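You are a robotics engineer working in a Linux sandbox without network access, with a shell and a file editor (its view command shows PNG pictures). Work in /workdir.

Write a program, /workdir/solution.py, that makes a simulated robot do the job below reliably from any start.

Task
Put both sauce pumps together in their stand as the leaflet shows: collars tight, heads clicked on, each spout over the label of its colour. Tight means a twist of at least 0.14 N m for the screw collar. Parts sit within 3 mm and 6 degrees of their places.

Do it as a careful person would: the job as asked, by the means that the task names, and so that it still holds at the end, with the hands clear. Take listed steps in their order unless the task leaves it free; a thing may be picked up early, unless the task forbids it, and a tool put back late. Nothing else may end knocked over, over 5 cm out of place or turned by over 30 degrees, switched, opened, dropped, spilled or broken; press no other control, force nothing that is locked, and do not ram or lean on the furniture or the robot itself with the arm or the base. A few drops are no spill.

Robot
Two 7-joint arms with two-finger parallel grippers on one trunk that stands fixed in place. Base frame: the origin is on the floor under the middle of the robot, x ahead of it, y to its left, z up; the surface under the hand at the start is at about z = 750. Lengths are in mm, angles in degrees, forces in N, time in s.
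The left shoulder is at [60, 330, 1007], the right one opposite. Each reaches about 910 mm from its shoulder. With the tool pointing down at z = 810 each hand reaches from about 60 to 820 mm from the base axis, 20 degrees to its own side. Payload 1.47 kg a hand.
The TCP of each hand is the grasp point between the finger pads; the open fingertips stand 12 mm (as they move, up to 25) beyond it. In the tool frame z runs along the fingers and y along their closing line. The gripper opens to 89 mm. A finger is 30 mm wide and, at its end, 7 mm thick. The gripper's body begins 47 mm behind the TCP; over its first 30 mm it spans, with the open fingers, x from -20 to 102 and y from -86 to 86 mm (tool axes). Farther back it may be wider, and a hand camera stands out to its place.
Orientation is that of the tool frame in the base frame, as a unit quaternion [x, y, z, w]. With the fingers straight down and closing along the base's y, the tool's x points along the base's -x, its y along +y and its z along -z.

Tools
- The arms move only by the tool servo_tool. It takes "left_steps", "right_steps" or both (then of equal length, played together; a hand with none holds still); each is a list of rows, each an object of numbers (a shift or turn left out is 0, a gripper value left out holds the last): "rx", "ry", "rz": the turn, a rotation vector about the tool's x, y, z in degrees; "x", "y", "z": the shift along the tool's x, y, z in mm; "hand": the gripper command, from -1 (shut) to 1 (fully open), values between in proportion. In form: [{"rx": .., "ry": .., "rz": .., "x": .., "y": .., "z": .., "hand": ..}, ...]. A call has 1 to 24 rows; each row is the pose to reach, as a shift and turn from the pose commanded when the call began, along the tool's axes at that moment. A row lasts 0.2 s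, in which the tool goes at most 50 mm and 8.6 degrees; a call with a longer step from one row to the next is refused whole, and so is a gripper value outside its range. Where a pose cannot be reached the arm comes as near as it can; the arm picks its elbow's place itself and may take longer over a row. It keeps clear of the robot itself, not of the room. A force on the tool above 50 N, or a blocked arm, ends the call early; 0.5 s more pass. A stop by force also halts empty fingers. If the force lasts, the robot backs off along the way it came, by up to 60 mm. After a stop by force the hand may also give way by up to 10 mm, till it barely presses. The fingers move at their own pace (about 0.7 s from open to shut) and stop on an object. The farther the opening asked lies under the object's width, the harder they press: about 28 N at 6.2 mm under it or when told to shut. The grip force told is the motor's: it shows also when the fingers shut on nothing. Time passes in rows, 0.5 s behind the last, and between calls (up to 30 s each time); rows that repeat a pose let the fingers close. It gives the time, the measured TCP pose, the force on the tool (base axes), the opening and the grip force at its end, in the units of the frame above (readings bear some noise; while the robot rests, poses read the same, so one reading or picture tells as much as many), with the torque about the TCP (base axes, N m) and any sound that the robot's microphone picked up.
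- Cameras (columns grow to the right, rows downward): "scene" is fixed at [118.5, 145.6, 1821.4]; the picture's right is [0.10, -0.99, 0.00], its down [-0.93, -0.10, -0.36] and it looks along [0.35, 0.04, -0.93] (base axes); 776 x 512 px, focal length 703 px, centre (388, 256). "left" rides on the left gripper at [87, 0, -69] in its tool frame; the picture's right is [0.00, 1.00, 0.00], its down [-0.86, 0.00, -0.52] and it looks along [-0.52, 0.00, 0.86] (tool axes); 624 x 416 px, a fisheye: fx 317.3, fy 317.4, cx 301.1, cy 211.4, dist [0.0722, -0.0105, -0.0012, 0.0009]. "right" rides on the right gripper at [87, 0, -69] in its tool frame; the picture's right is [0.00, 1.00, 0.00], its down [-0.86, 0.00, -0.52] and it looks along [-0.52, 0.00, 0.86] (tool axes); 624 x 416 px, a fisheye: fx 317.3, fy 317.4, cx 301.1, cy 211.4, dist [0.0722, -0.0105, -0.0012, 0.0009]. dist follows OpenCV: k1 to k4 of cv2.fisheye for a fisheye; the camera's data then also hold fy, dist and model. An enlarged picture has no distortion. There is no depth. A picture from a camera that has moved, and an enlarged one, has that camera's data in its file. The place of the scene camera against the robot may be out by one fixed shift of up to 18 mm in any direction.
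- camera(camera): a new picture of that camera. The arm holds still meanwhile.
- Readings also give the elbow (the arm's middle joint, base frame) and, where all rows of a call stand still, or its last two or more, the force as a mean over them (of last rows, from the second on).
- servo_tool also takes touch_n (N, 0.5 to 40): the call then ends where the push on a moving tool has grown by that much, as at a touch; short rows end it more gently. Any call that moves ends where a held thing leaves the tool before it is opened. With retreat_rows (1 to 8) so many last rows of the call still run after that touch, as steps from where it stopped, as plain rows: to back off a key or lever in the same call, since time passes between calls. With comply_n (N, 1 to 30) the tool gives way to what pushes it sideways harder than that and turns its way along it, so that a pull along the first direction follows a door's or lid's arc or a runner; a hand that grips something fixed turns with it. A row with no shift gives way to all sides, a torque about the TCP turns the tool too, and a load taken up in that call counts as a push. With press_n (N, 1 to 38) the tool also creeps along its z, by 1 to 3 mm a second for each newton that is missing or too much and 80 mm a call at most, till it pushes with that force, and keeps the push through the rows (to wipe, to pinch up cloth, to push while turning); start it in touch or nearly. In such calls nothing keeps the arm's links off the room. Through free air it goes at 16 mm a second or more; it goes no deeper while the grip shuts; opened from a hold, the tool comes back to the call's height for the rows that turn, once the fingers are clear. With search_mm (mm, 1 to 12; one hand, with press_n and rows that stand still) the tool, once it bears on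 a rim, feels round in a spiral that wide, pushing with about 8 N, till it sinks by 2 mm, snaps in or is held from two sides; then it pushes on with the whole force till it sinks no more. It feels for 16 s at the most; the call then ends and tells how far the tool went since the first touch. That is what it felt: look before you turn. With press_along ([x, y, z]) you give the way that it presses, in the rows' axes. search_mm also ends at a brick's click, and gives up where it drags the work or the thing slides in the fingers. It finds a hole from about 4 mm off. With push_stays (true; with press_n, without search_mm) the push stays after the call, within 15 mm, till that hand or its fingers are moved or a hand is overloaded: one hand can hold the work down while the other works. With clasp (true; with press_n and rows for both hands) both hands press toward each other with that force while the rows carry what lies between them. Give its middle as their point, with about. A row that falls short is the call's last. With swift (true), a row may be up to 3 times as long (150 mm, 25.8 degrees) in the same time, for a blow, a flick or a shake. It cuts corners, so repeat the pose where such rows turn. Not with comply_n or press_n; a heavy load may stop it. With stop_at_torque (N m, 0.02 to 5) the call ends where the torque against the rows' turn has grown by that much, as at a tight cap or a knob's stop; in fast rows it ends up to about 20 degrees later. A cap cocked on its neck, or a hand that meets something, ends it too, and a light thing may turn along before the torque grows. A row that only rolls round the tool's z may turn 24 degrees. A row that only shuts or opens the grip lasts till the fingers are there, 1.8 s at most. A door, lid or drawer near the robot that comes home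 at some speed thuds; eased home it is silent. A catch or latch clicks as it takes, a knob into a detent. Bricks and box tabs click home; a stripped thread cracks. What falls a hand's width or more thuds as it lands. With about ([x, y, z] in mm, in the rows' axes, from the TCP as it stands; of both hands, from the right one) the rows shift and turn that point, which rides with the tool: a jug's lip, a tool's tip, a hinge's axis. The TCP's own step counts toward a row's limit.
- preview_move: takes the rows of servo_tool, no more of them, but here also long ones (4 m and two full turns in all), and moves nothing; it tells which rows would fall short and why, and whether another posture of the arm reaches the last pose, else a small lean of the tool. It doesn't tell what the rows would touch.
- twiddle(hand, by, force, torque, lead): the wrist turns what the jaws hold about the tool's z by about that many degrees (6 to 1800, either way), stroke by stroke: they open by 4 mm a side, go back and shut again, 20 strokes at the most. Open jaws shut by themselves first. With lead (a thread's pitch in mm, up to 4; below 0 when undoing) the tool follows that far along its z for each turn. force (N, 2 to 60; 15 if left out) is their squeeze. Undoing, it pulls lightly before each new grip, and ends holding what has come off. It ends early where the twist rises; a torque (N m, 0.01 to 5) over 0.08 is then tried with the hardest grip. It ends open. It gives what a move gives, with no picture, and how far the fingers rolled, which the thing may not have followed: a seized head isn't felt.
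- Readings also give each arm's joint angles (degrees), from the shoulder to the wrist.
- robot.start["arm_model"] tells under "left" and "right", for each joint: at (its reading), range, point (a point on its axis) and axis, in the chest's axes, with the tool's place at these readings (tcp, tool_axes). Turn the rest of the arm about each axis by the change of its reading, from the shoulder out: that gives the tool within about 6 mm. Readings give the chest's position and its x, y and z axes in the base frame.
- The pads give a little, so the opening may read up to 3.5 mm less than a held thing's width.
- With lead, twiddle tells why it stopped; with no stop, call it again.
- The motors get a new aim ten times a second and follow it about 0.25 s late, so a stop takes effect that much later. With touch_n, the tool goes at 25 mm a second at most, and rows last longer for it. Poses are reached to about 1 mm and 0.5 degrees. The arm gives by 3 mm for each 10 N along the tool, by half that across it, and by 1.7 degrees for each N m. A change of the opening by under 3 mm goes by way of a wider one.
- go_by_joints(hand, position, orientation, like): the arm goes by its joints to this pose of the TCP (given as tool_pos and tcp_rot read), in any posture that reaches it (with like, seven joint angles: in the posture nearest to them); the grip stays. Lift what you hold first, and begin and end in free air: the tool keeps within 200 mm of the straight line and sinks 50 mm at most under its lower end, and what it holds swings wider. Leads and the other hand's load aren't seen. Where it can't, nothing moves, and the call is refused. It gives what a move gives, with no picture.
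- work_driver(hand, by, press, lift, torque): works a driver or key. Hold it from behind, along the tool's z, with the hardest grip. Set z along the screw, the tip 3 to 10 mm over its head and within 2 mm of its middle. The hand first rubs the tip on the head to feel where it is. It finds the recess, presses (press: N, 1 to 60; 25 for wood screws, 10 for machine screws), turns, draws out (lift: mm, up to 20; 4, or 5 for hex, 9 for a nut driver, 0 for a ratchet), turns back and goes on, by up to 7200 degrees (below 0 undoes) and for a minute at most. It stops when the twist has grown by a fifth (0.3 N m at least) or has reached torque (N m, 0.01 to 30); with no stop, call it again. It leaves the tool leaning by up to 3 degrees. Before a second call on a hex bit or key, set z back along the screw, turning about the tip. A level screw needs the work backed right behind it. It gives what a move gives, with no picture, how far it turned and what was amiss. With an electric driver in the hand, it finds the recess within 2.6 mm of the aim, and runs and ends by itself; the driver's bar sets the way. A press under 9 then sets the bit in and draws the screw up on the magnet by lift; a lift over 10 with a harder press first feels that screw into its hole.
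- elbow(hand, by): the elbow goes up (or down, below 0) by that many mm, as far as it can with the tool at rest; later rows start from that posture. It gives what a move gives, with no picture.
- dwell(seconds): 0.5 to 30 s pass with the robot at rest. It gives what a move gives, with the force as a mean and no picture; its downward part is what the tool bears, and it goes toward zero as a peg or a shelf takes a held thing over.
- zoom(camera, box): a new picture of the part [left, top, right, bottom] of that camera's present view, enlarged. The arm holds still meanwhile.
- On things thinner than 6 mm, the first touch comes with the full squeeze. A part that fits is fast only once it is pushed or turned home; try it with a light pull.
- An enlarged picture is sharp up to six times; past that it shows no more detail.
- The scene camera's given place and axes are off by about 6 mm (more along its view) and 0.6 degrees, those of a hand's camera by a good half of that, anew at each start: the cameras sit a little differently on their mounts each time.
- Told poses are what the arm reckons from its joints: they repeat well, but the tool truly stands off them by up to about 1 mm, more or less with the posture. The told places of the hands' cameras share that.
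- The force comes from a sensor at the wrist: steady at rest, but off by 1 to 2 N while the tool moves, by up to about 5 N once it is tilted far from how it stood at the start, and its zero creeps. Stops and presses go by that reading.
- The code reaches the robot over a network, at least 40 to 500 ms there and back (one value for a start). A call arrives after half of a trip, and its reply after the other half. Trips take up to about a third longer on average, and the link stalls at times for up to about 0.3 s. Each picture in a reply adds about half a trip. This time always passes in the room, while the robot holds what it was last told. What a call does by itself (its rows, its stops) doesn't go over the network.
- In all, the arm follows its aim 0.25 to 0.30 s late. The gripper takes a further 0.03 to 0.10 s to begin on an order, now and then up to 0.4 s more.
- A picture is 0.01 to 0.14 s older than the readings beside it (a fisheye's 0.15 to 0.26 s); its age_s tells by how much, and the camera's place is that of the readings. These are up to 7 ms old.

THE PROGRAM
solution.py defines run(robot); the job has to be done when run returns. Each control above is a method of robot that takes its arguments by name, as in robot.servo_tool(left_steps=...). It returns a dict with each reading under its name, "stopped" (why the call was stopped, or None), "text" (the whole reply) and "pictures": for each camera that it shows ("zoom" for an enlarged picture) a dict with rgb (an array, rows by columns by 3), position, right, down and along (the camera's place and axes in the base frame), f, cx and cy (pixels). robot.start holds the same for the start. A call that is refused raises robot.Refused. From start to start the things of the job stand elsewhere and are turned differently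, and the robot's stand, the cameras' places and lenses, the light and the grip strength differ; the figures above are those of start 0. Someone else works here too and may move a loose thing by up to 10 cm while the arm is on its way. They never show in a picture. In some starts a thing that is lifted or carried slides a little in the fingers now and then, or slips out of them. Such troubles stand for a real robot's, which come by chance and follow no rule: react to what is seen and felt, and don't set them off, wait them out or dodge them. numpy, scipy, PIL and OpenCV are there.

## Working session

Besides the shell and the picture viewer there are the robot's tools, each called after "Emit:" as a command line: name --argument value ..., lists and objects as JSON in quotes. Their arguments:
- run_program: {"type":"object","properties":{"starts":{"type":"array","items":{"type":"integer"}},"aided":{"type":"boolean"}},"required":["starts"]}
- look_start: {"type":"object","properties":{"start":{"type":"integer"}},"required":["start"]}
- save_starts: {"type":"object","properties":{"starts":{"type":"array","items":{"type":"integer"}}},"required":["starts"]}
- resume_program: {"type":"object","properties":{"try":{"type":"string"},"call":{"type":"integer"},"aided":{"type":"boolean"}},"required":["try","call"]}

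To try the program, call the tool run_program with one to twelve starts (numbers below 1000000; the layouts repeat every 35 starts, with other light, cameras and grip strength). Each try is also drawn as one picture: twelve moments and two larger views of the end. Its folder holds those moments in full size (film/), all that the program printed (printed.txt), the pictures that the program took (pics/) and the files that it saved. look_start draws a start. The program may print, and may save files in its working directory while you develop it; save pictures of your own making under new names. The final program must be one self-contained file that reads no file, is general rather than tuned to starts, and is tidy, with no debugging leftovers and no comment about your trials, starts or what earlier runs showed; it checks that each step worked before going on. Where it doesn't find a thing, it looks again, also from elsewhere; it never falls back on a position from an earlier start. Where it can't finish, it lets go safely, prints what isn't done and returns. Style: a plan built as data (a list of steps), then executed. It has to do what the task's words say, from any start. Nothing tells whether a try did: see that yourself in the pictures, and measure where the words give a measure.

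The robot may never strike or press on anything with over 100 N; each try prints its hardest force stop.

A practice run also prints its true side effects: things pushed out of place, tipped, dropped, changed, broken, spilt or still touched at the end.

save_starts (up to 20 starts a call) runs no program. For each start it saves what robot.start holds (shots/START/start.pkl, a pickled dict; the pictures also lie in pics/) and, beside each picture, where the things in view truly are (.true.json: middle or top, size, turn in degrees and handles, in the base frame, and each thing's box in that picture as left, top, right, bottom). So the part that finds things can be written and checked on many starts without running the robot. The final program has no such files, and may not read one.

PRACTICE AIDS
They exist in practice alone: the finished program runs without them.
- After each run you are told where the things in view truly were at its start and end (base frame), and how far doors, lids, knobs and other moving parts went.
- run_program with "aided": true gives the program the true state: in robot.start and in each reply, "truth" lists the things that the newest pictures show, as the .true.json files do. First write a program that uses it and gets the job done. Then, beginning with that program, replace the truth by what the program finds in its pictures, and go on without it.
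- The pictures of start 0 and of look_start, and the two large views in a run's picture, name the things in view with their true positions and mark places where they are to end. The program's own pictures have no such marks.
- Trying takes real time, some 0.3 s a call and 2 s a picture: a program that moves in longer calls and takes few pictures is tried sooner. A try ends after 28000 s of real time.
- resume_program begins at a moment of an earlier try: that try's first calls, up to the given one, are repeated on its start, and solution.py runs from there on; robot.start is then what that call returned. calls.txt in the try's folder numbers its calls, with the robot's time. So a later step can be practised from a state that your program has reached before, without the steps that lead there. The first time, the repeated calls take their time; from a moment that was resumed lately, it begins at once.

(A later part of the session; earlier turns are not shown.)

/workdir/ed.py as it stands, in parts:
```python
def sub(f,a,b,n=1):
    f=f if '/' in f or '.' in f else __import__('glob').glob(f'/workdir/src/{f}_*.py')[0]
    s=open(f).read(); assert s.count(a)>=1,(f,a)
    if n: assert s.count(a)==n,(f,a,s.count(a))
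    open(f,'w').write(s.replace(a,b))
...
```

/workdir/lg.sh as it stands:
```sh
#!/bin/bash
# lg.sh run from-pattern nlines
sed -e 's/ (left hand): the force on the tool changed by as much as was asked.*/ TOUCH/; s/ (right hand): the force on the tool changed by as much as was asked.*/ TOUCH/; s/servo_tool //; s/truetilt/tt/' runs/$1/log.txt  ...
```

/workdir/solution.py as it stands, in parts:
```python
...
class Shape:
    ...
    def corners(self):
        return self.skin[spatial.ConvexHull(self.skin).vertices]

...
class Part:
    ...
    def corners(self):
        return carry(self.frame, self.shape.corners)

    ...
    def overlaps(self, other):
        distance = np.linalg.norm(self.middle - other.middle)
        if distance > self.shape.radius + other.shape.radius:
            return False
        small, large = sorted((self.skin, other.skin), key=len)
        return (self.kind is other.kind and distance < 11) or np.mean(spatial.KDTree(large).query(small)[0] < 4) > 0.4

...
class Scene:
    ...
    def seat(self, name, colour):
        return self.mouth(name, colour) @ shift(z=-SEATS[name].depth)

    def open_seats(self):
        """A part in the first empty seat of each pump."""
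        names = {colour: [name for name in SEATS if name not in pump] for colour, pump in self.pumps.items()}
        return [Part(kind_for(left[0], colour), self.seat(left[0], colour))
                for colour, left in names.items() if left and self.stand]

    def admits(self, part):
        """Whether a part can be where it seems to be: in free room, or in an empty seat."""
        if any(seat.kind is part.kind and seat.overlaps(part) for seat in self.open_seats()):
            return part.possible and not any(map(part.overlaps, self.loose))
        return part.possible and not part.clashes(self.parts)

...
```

```bash
cd /workdir && ./lg.sh 028_start107 "fit the barrel of the red" 50; echo ......; ./lg.sh 028_start107 "fit the collar of the green" 60
```

```text
 493 #261 == fit the barrel of the red pump
 493 #261 pick barrel [588.9 -63.3 811.6] t0 cost 0.0 left tilt 0 yaw 63 tip [-0. -0. 94.5] w26.8
 501 #266 fit37 v64 barrel b=2.13 d=[ 1. -0.2 -0.4] r=[ 0.1 -0.3 -0.4] tilt 0.2 err [-0.2 -0.5 0.2] tt 0
 506 #269 fit38 v65 barrel b=2.18 d=[ 0. -0.1 0.1] r=[ 0. -0. -0.1] tilt 0.2 err [-0.2 -0.5 0.3] tt 0
 512 #273 weigh [-0.1 0.4 -1.1] 1.2 gap 26.8
 514 #274 gap 26.8 sq 27.7
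 514 #274 insert barrel red [661.1 250.8 765.9]
 517 #276 . [644.9 54.6 960. ] F [0.3 0.7 2.8] gap 0.0 ['stopped in row 10 : the held thing left the tool']
 517 #276 !! While trying to fit the barrel of the red pump: the barrel slipped out of the fingers.
 520 #278 look_round [644.9 54.6 960. ]
 571 #301 fit39 v72 closer barrel b=1.43>1.53 at [617.1 65.8 756.9] tilt 81 err [-0.9 1.8 -9.1] tt 87
 614 #307 fit40 v74 closer barrel b=1.43>1.31 at [616.8 64.2 764.8] tilt 87 err [-1.2 0.2 -1.2] tt 87
 658 #313 fit41 v76 closer spring b=1.31>3.66 at [690.4 69.3 757.8] tilt 89 err [-2.6 0.3 -1.2] tt 90
 658 #313 scene3 5 views: rh:2.7 gh:2.6 bal:2.5 col:2.2 col:1.8(t14) bar:1.6(t87) plu:1.3(t95) spr:2.1 plu:2.0 bal:1.7 bar:1.3(t87) spr:3.7(t89) missing {}
 658 #313 pick barrel [616.8 64.2 764.8] t87 cost 19.0 left tilt 15 yaw -41 tip [ 3.9 -1. 62. ] w26.8
 670 #319 fit42 v77 barrel b=2.13 d=[0.5 0.5 0.6] r=[ 0.1 -0.1 0.1] tilt 86.6 err [-0.6 0.7 -0.6] tt 87
 676 #322 fit43 v78 barrel b=2.13 d=[ 0.1 -0.2 0.4] r=[ 0.1 -0.1 0.1] tilt 86.6 err [-0.5 0.5 -0.2] tt 87
 682 #326 weigh [ 0. 0.3 -1.4] 1.4 gap 26.0
 684 #327 gap 26.0 sq 27.7
 684 #327 set_down [718.1 421.1 771.4] tilt 87
 691 #332 fit44 v79 held barrel b=1.64 d=[ 0. -0.1 0. ] r=[-0.1 -0. 0. ] tilt 87.1 err [-0.4 1.1 -0.2] tt 87
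 695 #334 . [682.9 471.5 794.6] F [ 0.2 -0.3 1. ] gap 26.0 ['stopped in row 8 : TOUCH']
 695 #334 let_go foot [718.2 421.4 771.6]
 700 #338 fit45 v80 barrel b=2.55 d=[-0.2 -0.2 -0.2] r=[-0. -0.3 -0.2] tilt 87.1 err [-0.5 1. -0.1] tt 87
 700 #338 pick barrel [691.5 467. 773.9] t87 cost 9.6 left tilt 57 yaw -60 tip [-1.2 -0. 10.1] w26.8
 707 #343 fit46 v81 barrel b=2.48 d=[ 0.8 -0.8 0.1] r=[-0. -0.1 0.3] tilt 87.2 err [0.3 0.2 0.1] tt 87
 713 #346 fit47 v82 barrel b=2.50 d=[-0.1 -0. 0.3] r=[-0.2 -0.1 -0. ] tilt 87.4 err [0.2 0.2 0.3] tt 87
 720 #350 weigh [ 0.2 -0.5 -1.7] 1.8 gap 26.8
 721 #351 gap 26.8 sq 27.4
 721 #351 set_down [691.6 481.9 758. ] tilt 0
 731 #357 fit48 v83 held barrel b=2.36 d=[-0.4 0.1 -0.3] r=[-0. -0.3 -0.3] tilt 0.3 err [-0.7 0.3 -0.7] tt 1
 736 #359 . [685.1 493.8 789.5] F [ 0.4 -0.1 1.1] gap 26.8 ['stopped in row 8 : TOUCH']
 736 #359 let_go foot [691.8 481.8 758. ]
 739 #363 fit49 v84 barrel b=2.81 d=[-0.2 -0.4 0.3] r=[1.3 0.6 0. ] tilt 1.5 err [-0.4 0.4 0.2] tt 0
 739 #363 pick barrel [691.6 481.4 811.2] t1 cost 0.0 left tilt 1 yaw -75 tip [-0. -0. 94.5] w26.8
 748 #368 fit50 v85 barrel b=2.59 d=[ 0.4 0.1 -0.1] r=[-1.3 -0.7 0.5] tilt 0.0 err [-0.1 0.5 0.1] tt 0
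 753 #371 fit51 v86 barrel b=2.43 d=[-0. 0. -0.2] r=[-0.1 -0. 0.1] tilt 0.1 err [-0.1 0.6 -0.1] tt 0
 760 #375 weigh [ 0.1 -0.2 -0.8] 0.8 gap 26.0
 761 #376 gap 26.0 sq 27.9
 761 #376 insert barrel red [661.7 250.9 765.9]
 767 #381 fit52 v87 held barrel b=3.11 d=[ 0.1 -0.4 -0.1] r=[-0.1 -0.1 0.2] tilt 0.4 err [-0.3 0.8 -0.2] tt 0
 767 #381 fit53 v87 lid b=2.82 d=[ 0.2 -0.2 0. ] r=[-0. 0. 0.1] tilt 0.2 err [-0.2 0.7 0.3] tt 0
 772 #385 fit54 v88 held barrel b=2.59 d=[0.1 0.1 0.1] r=[-0. -0.1 -0.1] tilt 0.2 err [0.1 0.8 0.4] tt 0
 772 #385 fit55 v88 lid b=2.88 d=[ 0.2 0.4 -0.1] r=[-0. 0. -0.1] tilt 0.2 err [0. 1.2 0.1] tt 0
 781 #388 . [662.8 251.1 885.3] F [ 0.5 -0.3 1.2] gap 26.0 ['stopped in row 2 : TOUCH']
 781 #388 let_go foot [662.6 250.5 766. ]
 784 #392 fit56 v89 barrel b=3.10 d=[-0.2 0.2 0.4] r=[ 0.6 -0.3 -0.1] tilt 0.6 err [0.4 0.8 0.4] tt 0
 784 #392 install barrel red misfit [ 0.3 0.4 0.6 0.2 0.6 -0.4]
 784 #392 == fit the barrel of the green pump
 784 #392 pick barrel [ 781.5 -349. 765.2] t87 cost 21.3 right tilt 20 yaw 99 tip [ 3.7 1. 61. ] w26.8
 792 #397 fit57 v90 barrel b=2.04 d=[0.9 0.6 0.4] r=[-0. 0.4 -0.1] tilt 87.1 err [-0.5 1.6 -0.4] tt 87
......
 1404 #729 == fit the collar of the green pump
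 1404 #729 pick collar [783.2 190.6 757. ] t2 cost 2.5 left tilt 14 yaw -45 tip [ 4.5 -4.5 8.6] w37.2
 1411 #735 fit131 v145 collar b=2.39 d=[-0.2 0.2 0. ] r=[-0.3 -0.1 0. ] tilt 1.5 err [-1. 0.8 -1. ] tt 0
 1417 #738 fit132 v146 collar b=2.36 d=[ 0. -0.1 0. ] r=[-0.6 -0.7 0. ] tilt 1.1 err [-1. 0.8 -0.9] tt 0
 1422 #741 !! While trying to fit the collar of the green pump: the fingers did not close well on the collar.
 1425 #743 look_round [783. 190.8 757.1]
 1467 #777 fit133 v153 closer collar b=2.47>2.40 at [745.9 132.4 758.9] tilt 2 err [-0.1 0.4 0.9] tt 0
 1467 #777 scene4 5 views: rh:2.7 gh:2.6 col:2.4 missing {}
 1467 #777 pick collar [745.9 132.4 758.9] t2 cost 16.2 left tilt 14 yaw 15 tip [6.1 1.6 8.6] w37.2
 1478 #783 fit134 v154 collar b=2.39 d=[ 0.1 -0.5 -0.5] r=[ 0.2 -1.3 -0. ] tilt 1.2 err [-0. -0.1 0.4] tt 0
 1483 #786 fit135 v155 collar b=2.34 d=[-0.1 0.1 -0.1] r=[ 0.1 -0.6 -0. ] tilt 1.5 err [-0.1 -0. 0.3] tt 0
 1486 #788 . [739.2 129.4 807.4] F [-0.3 0. 0.8] gap 51.2 ['stopped in row 6 : TOUCH']
 1486 #788 !! While trying to fit the collar of the green pump: the fingers did not get round the collar.
 1489 #790 look_round [745.9 132. 758.3]
 1517 #814 scene5 5 views: rh:2.7 gh:2.6 col:2.2 missing {}
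 1517 #814 pick collar [746.1 132.4 758.2] t2 cost 6.6 left tilt 2 yaw -15 tip [-5.8 1.6 7. ] w37.2
 1528 #820 fit136 v161 collar b=2.65 d=[-0.4 -0.3 -0.3] r=[-0.4 -0.6 -0. ] tilt 1.5 err [-0.3 0.1 -0.1] tt 0
 1533 #823 fit137 v162 collar b=2.46 d=[-0.1 -0. -0.4] r=[-0.6 -0.2 -0. ] tilt 1.3 err [-0.4 0.1 -0.4] tt 0
 1539 #827 weigh [ 0. 0.1 -0.3] 0.3 gap 38.0
 1540 #828 gap 38.0 sq 28.0
 1540 #828 insert collar green [649.6 158.8 868.2]
 1548 #833 fit138 v163 held collar b=2.56 d=[-0.1 -0.4 0.6] r=[ 0.2 -0.2 0. ] tilt 0.4 err [-0.6 -1. -0.1] tt 1
 1548 #833 fit139 v163 barrel b=3.11 d=[-0.9 -0.2 -0. ] r=[-0. 0. -0.] tilt 0.4 err [-0.1 -0.1 0.7] tt 0
 1548 #833 fit140 v163 plunger b=1.91 d=[ 0.8 0.5 -0.1] r=[-0.9 1.4 0. ] tilt 1.7 err [-0.5 -0.9 -0.5] tt 2
 1552 #837 fit141 v164 held collar b=2.62 d=[0.2 0.4 0. ] r=[ 0.1 -0.1 0. ] tilt 0.1 err [-0.4 -0. 0.1] tt 1
 1552 #837 fit142 v164 barrel b=2.67 d=[-0. 0.2 -0.2] r=[-0. 0. -0.] tilt 0.4 err [-0.1 0. 0.5] tt 0
 1552 #837 fit143 v164 plunger b=1.91 d=[ 0.8 0.4 -0.1] r=[-0.8 1.4 0. ] tilt 1.6 err [-0.5 -0.8 -0.6] tt 2
 1560 #839 . [645.9 153.3 897.7] F [-0.1 -0.4 0.9] gap 37.2 ['stopped in row 24 : TOUCH']
 1560 #839 let_go foot [648.2 158.8 867.4]
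 1564 #843 fit144 v165 collar b=1.61 d=[ 0.2 -0.1 -0.2] r=[ 0.5 -0.3 -0. ] tilt 0.7 err [-0.6 -0.3 0.2] tt 0
 1564 #843 install collar green misfit [ 0.1 -0.3 -0.8 0.3 0.6 -0. ]
 1564 #843 == tighten the collar of the green pump
 1570 #848 fit145 v166 collar b=1.62 d=[-0. 0.8 -0. ] r=[-0. -0. -0.] tilt 0.7 err [-0.7 0.5 1. ] tt 0
 1574 #851 fit146 v167 collar b=1.83 d=[-0. 0. -0.] r=[-0. -0. -0.] tilt 0.7 err [-0.7 0.6 0.9] tt 0
 1630 #855 . twiddle [649. 159.2 892.8] F [-0.7 -0.3 0.7] gap 56.0 ['fingers rolled: 720.0', 'strokes: 6']
 1666 #856 . twiddle [649.5 160. 891.7] F [-0.1 -0.7 0.3] gap 54.8 ['fingers rolled: 354.0', 'strokes: 5', 'stopped: the twist at the wrist rose to the torque asked for']
 1670 #860 fit147 v168 barrel b=1.74 d=[-0.2 0.2 -0. ] r=[-0. 0. -0.2] tilt 0.4 err [-0.3 1. 0.5] tt 0
 1670 #860 fit148 v168 collar b=1.92 d=[ 1.1 -0.3 -0.1] r=[-0. -0. -0.] tilt 0.7 err [0.3 0.5 1.8] tt 0
 1670 #860 == fit the head of the red pump
 1670 #860 pick red head [ 569.5 -317.8 763.7] t0 cost 7.4 left tilt 30 yaw -50 tip [ 4.8 -1.3 12.3] w32.9
 1682 #866 fit149 v169 red head b=3.38 d=[ 1.3 -0.2 0.2] r=[0.1 0.3 0.1] tilt 0.7 err [-0.1 -0. 1.9] tt 0
 1688 #869 fit150 v170 red head b=3.17 d=[ 0.1 -0.2 -0.2] r=[-0. -0.2 -0.1] tilt 0.6 err [-0. -0.2 1.7] tt 0
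 1694 #873 weigh [0.2 0.1 0.1] 0.2 gap 31.6
 1696 #874 gap 31.6 sq 27.8
 1696 #874 set_down [665. 486.9 758. ] tilt 0
 1708 #880 fit151 v171 held red head b=2.97 d=[-0. -0.6 -0.4] r=[-0.5 -0.2 -0.1] tilt 0.3 err [ 0.1 -0. 0.4] tt 1
 1712 #882 . [663.3 494.2 792.9] F [-0.1 -0.3 1. ] gap 31.6 ['stopped in row 8 : TOUCH']
 1712 #882 let_go foot [664.8 487.1 758.9]
 1716 #886 fit152 v172 red head b=3.32 d=[ 0.3 -0. 0.3] r=[0.2 0.2 0.2] tilt 0.3 err [-0.4 0.1 1.6] tt 0
 1716 #886 pick red head [676.6 467.1 771.6] t0 cost 0.3 left tilt 0 yaw 105 tip [-0. -0. 11.] w32.9
 1724 #891 fit153 v173 red head b=3.23 d=[-0.1 -0.1 -0.2] r=[-0. -0.1 0.1] tilt 0.2 err [-0.5 -0. 1.4] tt 0
 1730 #894 fit154 v174 red head b=3.11 d=[ 0. -0.1 -0.4] r=[-0. -0.1 0. ] tilt 0.2 err [-0.5 -0.2 1. ] tt 0
 1736 #898 weigh [ 0.3 -0.3 0.1] 0.4 gap 31.6
 1737 #899 gap 31.6 sq 28.1
 1737 #899 insert head red [662. 250.6 893.6]
 1745 #904 fit155 v175 held red head b=2.31 d=[-0.2 -0.5 -0.2] r=[-0.2 -0.2 0.4] tilt 0.3 err [-0.5 0.2 -0.2] tt 0
 1745 #904 fit156 v175 collar b=1.47 d=[-0.5 -0. 0. ] r=[ 0. -0. -0.] tilt 0.9 err [ 0.1 -0.2 1.5] tt 0
 1745 #904 fit157 v175 plunger b=2.05 d=[-0. -1. -0.] r=[ 1.7 -0.1 0. ] tilt 1.7 err [-1. 0.8 -0.1] tt 1
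 1750 #908 fit158 v176 held red head b=2.64 d=[-0.2 0. -0.1] r=[ 0. -0. -0.1] tilt 0.4 err [-0.5 0.2 0.3] tt 0
 1750 #908 fit159 v176 collar b=1.55 d=[ 0. -0.2 -0. ] r=[-0. -0. -0.] tilt 0.9 err [ 0.1 -0.4 1.5] tt 0
 1750 #908 fit160 v176 plunger b=2.23 d=[-0.1 -0.9 -0. ] r=[ 1.6 -0.1 0. ] tilt 1.6 err [-1. 0.7 -0.1] tt 1
```

```bash
cd /workdir && for d in runs/028_*; do echo $d snaps $(grep -c "snap" $d/log.txt) tight $(grep -c "twist at the wrist rose" $d/log.txt) $(grep "spout \(red\|green\)" $d/log.txt | sed 's/.*spout //; s/collar.*//' | tr -s ' ' | tr '\n' ' '); done; grep -h "heard\|leant\|hardest\|REFUSED" runs/028_*/log.txt | sed 's/.*gap [0-9.]* //' | sed 's/stopped in row [0-9]*//' | sort | uniq -c | sort -rn | cut -c1-200 | head -20; grep -h "fingers rolled" runs/028_*/log.txt | grep stopped | sed "s/.*rolled: //; s/'.*//" | tr '\n' ' '
```

```text
runs/028_start106 snaps 2 tight 2 red [ 0.4 0.6 0.5 0.4 -0.2 0.3] green [ 0.7 0.5 0.3 -0.2 -0.1 -0.4]
runs/028_start107 snaps 2 tight 2 red [-0.8 0.2 1.4 0.3 0.3 -0.3] green [-0.2 0.1 1.3 0.3 0.2 -0.2]
runs/028_start113 snaps 2 tight 2 red [-1. -0.3 -0.1 0. 1. 0. ] green [-0.8 0.3 0.2 0. 0.4 0.3]
runs/028_start114 snaps 2 tight 2 red [-1.4 -1.4 0.6 -0.1 0.7 0.2] green [-1. -0.8 0.4 -0.2 0.1 -0.2]
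runs/028_start116 snaps 2 tight 2 red [ 0.9 -0.1 -0.1 -0. 0.1 -0. ] green [ 1.3 -0.2 0. -0.1 0.9 -0.1]
runs/028_start117 snaps 2 tight 2 red [-1. 0.5 0.1 0.2 -0.1 -0.2] green [-0.9 0.5 -0.1 0.1 1.1 0.1]
runs/028_start125 snaps 2 tight 2 red [-0.1 0.9 0.5 0.2 0.4 -0.8] green [ 0.3 0.3 0.3 0.6 0. -0.5]
runs/028_start129 snaps 2 tight 2 red [-1.9 -0.4 0.3 -0.1 1.2 0.1] green [-0.9 0.1 0.6 0. -0.3 0.2]
runs/028_start132 snaps 2 tight 2 red [-0.9 0.5 0.4 0.2 -0.3 0.3] green [-1.1 0.5 0.6 0.7 0.2 0.1]
runs/028_start133 snaps 2 tight 2 red [-0.1 0.8 0.3 0.5 -0.5 0. ] green [ 0.1 1. 0.1 0.3 0.1 -0.4]
runs/028_start134 snaps 2 tight 2 red [-0.6 0.2 1.5 0.2 0.5 0.1] green [-0.7 0.6 2. 0.2 0.7 0.9]
runs/028_start138 snaps 2 tight 2 red [ 0.5 -0.2 0.6 -0.2 -0.6 -0.3] green [ 0.5 0.1 0.4 -0.3 -0.4 -0.2]
     24 ['heard: snap', ' : TOUCH']
     20 ['heard: thud']
      1 ['heard: thud', ' : the held thing left the tool']
      1    905 #484    REFUSED go_by_joints it found no way there; nothing moved
359.0 319.0 360.0 354.0 318.0 368.0 360.0 380.0 353.0 356.0 369.0 369.0 352.0 379.0 388.0 371.0 369.0 353.0 380.0 383.0 369.0 370.0 373.0 373.0 
```

```bash
cd /workdir && cat src/c_shapes.py | sed -n 100,120p; sed -n 1,148p src/h_find.py
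```

```text
    return np.column_stack([np.cos(turns), np.sin(turns), np.zeros(count)])


def sleeve(radius, *heights):
    return np.vstack([radius * circle(10) + z * Z for z in heights])


def lattice(xs, ys, zs):
    return np.array(list(itertools.product(xs, ys, zs)), float)


def depth_in(solids, points):
    """How deep each point lies in any of the solids (below 0: outside them all)."""
    return -(np.einsum("skj,...j->...sk", solids[..., :3], points) + solids[..., 3]).max(axis=-1).min(axis=-1, initial=np.inf)


def hidden(points, eye, solids):
    """Which points a solid hides from the eye."""
    planes = solids.reshape(-1, 4).astype(np.float32)
    near = points.astype(np.float32) @ planes[:, :3].T + planes[:, 3] + 0.25
    far = planes[:, :3] @ eye.astype(np.float32) + planes[:, 3] + 0.25


# ---------------------------------------------------------------- the kinds of parts

def turns(axis, *degrees):
    return [spin(axis, value) for value in degrees]


ALL_ROUND = tuple(range(0, 360, 15))


@dataclass(eq=False)
class Hold:
    """A place to grip: the fingers close across the frame's z axis, at its origin."""

    frame: np.ndarray
    width: float
    depths: tuple  # how far the fingertips may reach past that place, the best first
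    sides: tuple = ALL_ROUND  # the directions that the camera's side may face
    cost: float = 0.0
    pitches: tuple = ALL_ROUND  # how far the tool may be swung about the fingers' closing line


@dataclass(eq=False)
class Kind:
    name: str
    shape: Shape
    period: float  # the turn about its axis after which it fits as before
    clear: float  # the score from which a fit is believed
    holds: list
    likely: list  # groups of ways in which it may rest
    unlikely: list
    halfway: list = field(default_factory=list)  # ways to lay it down on the way from upside down to upright
    tipped: list = field(default_factory=list)  # ways to set it down from which it falls upright or halfway
    twins: list = field(default_factory=list)  # moves after which it looks nearly the same
    reversals: list = field(default_factory=list)  # turns about its middle that change nothing for the job
    waist: float = 0.0  # the height about which it looks nearly the same upside down, if any
    count: int = 2
    weight: float = 0.3  # N

    def flips(self):
        return [shift(*self.shape.middle) @ turn @ shift(*-self.shape.middle) for turn in self.reversals]

    def symmetries(self):
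        return np.array([turn @ flip for turn in turns(Z, *np.arange(0, 360, self.period)) for flip in LEVEL + self.flips])

    @property
    def round(self):
        return self.period <= 15

    def displacement(self, old, new):
        """The least move that takes the part from one pose to another."""
        if not self.round:
            return new @ inverse(old)
        return shift(*carry(new, self.shape.middle)) @ bend(old[:3, 2], new[:3, 2]) @ shift(*-carry(old, self.shape.middle))

    def resting(self, turn):
        """Its pose in this turn, with its middle over the origin and its lowest point on it."""
        frame = turn @ shift(*-self.shape.middle)
        return moved(frame, -carry(frame, self.shape.corners)[:, 2].min() * Z)

    def settled(self, frame):
        """The pose that it falls into when it is let go in this one."""
        rests = np.array(LEVEL + self.halfway + OVERTURNED)[:, None] @ self.symmetries
        ups = rests[..., 2, :3].reshape(-1, 3) @ frame[:3, :3].T
        corners = carry(frame, self.shape.corners)
        pivot = shift(*corners[corners[:, 2].argmin()])
        frame = pivot @ bend(ups[ups[:, 2].argmax()], Z) @ inverse(pivot) @ frame
        return moved(frame, (pivot[2, 3] - carry(frame, self.shape.corners)[:, 2].min()) * Z)

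    def tumbled(self):
        """Groups of all the ways in which it may be propped up."""
        if self.round:
            return []
        return [[bend(carry(spin(Y, tilt), Z) @ spin(Z, turn)[:3, :3], Z)
                 for tilt in tilts for turn in np.arange(0, self.period, 360 / round(18 * math.sin(math.radians(tilt))))]
                for tilts in ((20, 40), (60,), (77,), (90,), (103,), (120,), (140, 160))]

    def guesses(self, rests, level):
        """Its poses on a level in these ways of resting, all round."""
        frames = []
        for frame in map(self.resting, rests):
            step = max(3.0, 290 / np.linalg.norm(carry(frame, self.shape.corners)[:, :2], axis=1).max())
            period = self.period if abs(frame[2, 2]) > 0.999 else 360
            frames += [upright(0, 0, level, yaw) @ frame for yaw in np.arange(0, period, step)]
        return frames


LEVEL, OVERTURNED = [np.eye(4)], turns(X, 180)
LEANING = [turns(Y, 15, 30), turns(Y, 45, 60, 75), turns(Y, 105, 120)]
ACROSS = (90, 270)
SNUG_DEPTH = 18.0  # how far the fingers reach down a part that all but fills their opening
KINDS = {kind.name: kind for kind in (
    Kind("stand", stand_shape(), 180, 0.3, [], [LEVEL], [], twins=turns(Z, 180), count=1),
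    Kind("jar", jar_shape(), 180, 0.27,
         [Hold(shift(z=66), 52, (12, 2), ACROSS), Hold(shift(z=22), 52, (12, 2), ACROSS, 0.5),
          *(Hold(shift(0, y, 60), 52, (9,), ACROSS, 0.5) for y in (-32, 32)),
          *(Hold(shift(0, y, 80), 2.5, (5, 2), (0, 180), 3) for y in (-44.75, 44.75)),
          *(Hold(shift(26 * side, 0, 44) @ spin(Y, 90 * side), 88, (SNUG_DEPTH,), ACROSS, 4, (-45, -30, -15, 0, 15, 30, 45))
            for side in (-1, 1))],
         [LEVEL + turns(X, 7) + turns(Y, 11)], [turns(X, 90), turns(Y, 90), OVERTURNED],
         turns(X, 90, -90) + turns(Y, 90, -90), waist=44, weight=0.6),
    Kind("lid", lid_shape(), 180, 0.22,
         [Hold(shift(z=10), 54, (4, 2, 0), ACROSS), *(Hold(shift(0, y, 10), 54, (4, 2), ACROSS, 1.5) for y in (-28, 28)),
          Hold(shift(z=16), 46.6, (1.6,), (0, 180), 3, (0,))],
         [LEVEL + turns(X, 8) + turns(Y, 13)], [OVERTURNED, turns(X, 20, 35), turns(Y, 25, 40), turns(X, 90)], turns(X, 90, -90),
         turns(X, -35, 35), waist=10, weight=0.6),
    Kind("barrel", barrel_shape(), 90, 0.23,
         [Hold(shift(z=100), 26.8, (5.5, 2)), Hold(shift(z=62), 26.8, (8, 4), cost=0.5), Hold(shift(z=20), 26.8, (8,), cost=1)],
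         [LEVEL, turns(Y, 87)], LEANING + [OVERTURNED], turns(Y, 87), twins=turns(Z, -30, 30), weight=1.3),
    Kind("ball", ball_shape(), 15, 0.3, [Hold(shift(z=7), 14, (5, 3))], [LEVEL], [],
         reversals=turns(Y, -45, -30, -15, 15, 30, 45)),
    Kind("spring", spring_shape(), 15, 0.1,
         [*(Hold(shift(z=z), 18.6, (7, 4), cost=cost) for z, cost in ((54, 0), (44, 0.3), (8, 0), (18, 0.3))),
          Hold(shift(z=31) @ spin(Y, 90), 62, (5,), ACROSS, 4, (-30, -15, 0, 15, 30))],
         [turns(Z, 0, 90, 180, 270), turns(Y, 90)], LEANING[:2], turns(Y, 90),
         twins=turns(Z, -120, 120) + [shift(z=-7.3), shift(z=7.3)], reversals=OVERTURNED),
    Kind("plunger", plunger_shape(), 15, 0.3,
         [Hold(shift(z=60), 10, (8, 4)), Hold(shift(z=45), 10, (7, 4, 2), cost=0.3), Hold(shift(z=6), 20.3, (4,), cost=1),
          Hold(shift(z=6), 20.3, (1, 0), (0, 180), 4, (-95, -85, 85, 95))],
         [LEVEL, turns(Y, 92)], LEANING + [OVERTURNED], turns(Y, 92)),
    Kind("collar", collar_shape(), 15, 0.27,
         [Hold(shift(z=9), 37.2, (5, 2)), Hold(shift(z=4), 37.2, (2,), cost=1, pitches=(-180, -145, -140, 140, 145)),
          Hold(shift(10, 0, 8) @ spin(Y, 90), 16, (6,), ACROSS, 2, (-30, -15, 0, 15, 30))],
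         [LEVEL + turns(Y, 17)], [OVERTURNED, turns(Y, 40, 65, 90)], turns(Y, 90), turns(Y, 35), waist=8),
    *(Kind(f"{colour} head", head_shape(colour), 360, 0.25,
           [Hold(shift(z=21), 32.9, (10, 6), (-15, 0, 15, 165, 180, 195), pitches=(-7, 7, *ALL_ROUND)),
            Hold(shift(z=4), 27.8, (5, 3), (0, 90, 180, 270), 1.5),
            Hold(shift(35, 0, 16) @ spin(Y, 90), 8, (4, 2), cost=2)],
           [LEVEL, turns(X, -83, 83)], [OVERTURNED, turns(X, -40, 40)], turns(X, -83, 83), turns(X, -110, -25, -12, 12, 25, 110),
           twins=turns(Z, -10, 10), count=1)
      for colour in ("red", "green")))}


# ---------------------------------------------------------------- finding them

@dataclass(eq=False)
class Part:
    kind: Kind
    frame: np.ndarray
    belief: float = 1.0

    @property
    def shape(self):
        return self.kind.shape
```

```bash
cd /workdir && python3 - <<'E'
from ed import *
sub('i','''        if any(seat.kind is part.kind and seat.overlaps(part) for seat in self.open_seats()):
            return part.possible and not any(map(part.overlaps, self.loose))
''','''        seats = [seat for seat in self.open_seats() if seat.kind is part.kind and seat.overlaps(part)]
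        if any(part.corners[:, 2].min() > seat.corners[:, 2].min() - 7 for seat in seats):
            return part.possible and not any(map(part.overlaps, self.loose))
''')
E
python3 build.py l && cp solution.py /tmp/before.py && sed -n 72,83p src/f_calib.py && sed -n 30,36p src/g_volume.py && sed -n 78,84p src/g_volume.py
```

```text
2446 lines
        frames = (told @ np.array([nudge(six) for six in offsets.reshape(-1, 6)])[which])[pairs]
        ways, eyes = np.einsum("nkij,nkj->nki", frames[..., :3, :3], rays), frames[..., :3, 3]
        spots = eyes[..., :2] + ways[..., :2] * (TABLE - eyes[..., 2:]) / ways[..., 2:]
        return np.concatenate([(spots[:, 0] - spots[:, 1]).ravel(), offsets * np.tile([0.1] * 3 + [1] * 3, len(lenses))])

    for search in (16, 4):
        pairs, rays = matching_rays(views, search)
        if len(pairs) < 30:
            return
        found = optimize.least_squares(misses, np.zeros(6 * len(lenses)), loss="soft_l1", f_scale=0.4, args=(pairs, rays))
        for number, (lens, six) in enumerate(zip(lenses, found.x.reshape(-1, 6))):
            lens.offset, lens.known = nudge(six), (which[pairs] == number).any(axis=1).sum() >= 80
        seen = cv2.erode(view.flatten(view.clear, corner, size), np.ones((7, 7)))
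        seen &= np.hypot(xs - self.SPAN, ys - self.SPAN) < min(self.SPAN - 2, 1.1 * (view.eye[2] - TABLE))
        strength = seen * power / (power + (2 * FAINT) ** 2)
        for side in (-1, 1):
            strength *= power >= cv2.remap(power, xs + side * np.cos(normal), ys + side * np.sin(normal), cv2.INTER_LINEAR)
        way = (normal / math.pi + 0.5) * self.BINS
        planes = [(255 * strength * np.clip(1.67 - 1.25 * np.abs(wrap(way - k, self.BINS)), 0, 1)).astype(np.uint8)

    def add(self, total, flat, z):
        scale = flat.scale(z)
        first, last = (np.clip((flat.eye[:2] + side * flat.SPAN / scale - self.low) / self.CELL, 0, self.size).astype(int)
                       for side in (-1, 1))
        if (last > first).all():
            origin = flat.SPAN - 0.5 + scale * (self.low + first * self.CELL - flat.eye[:2])
```

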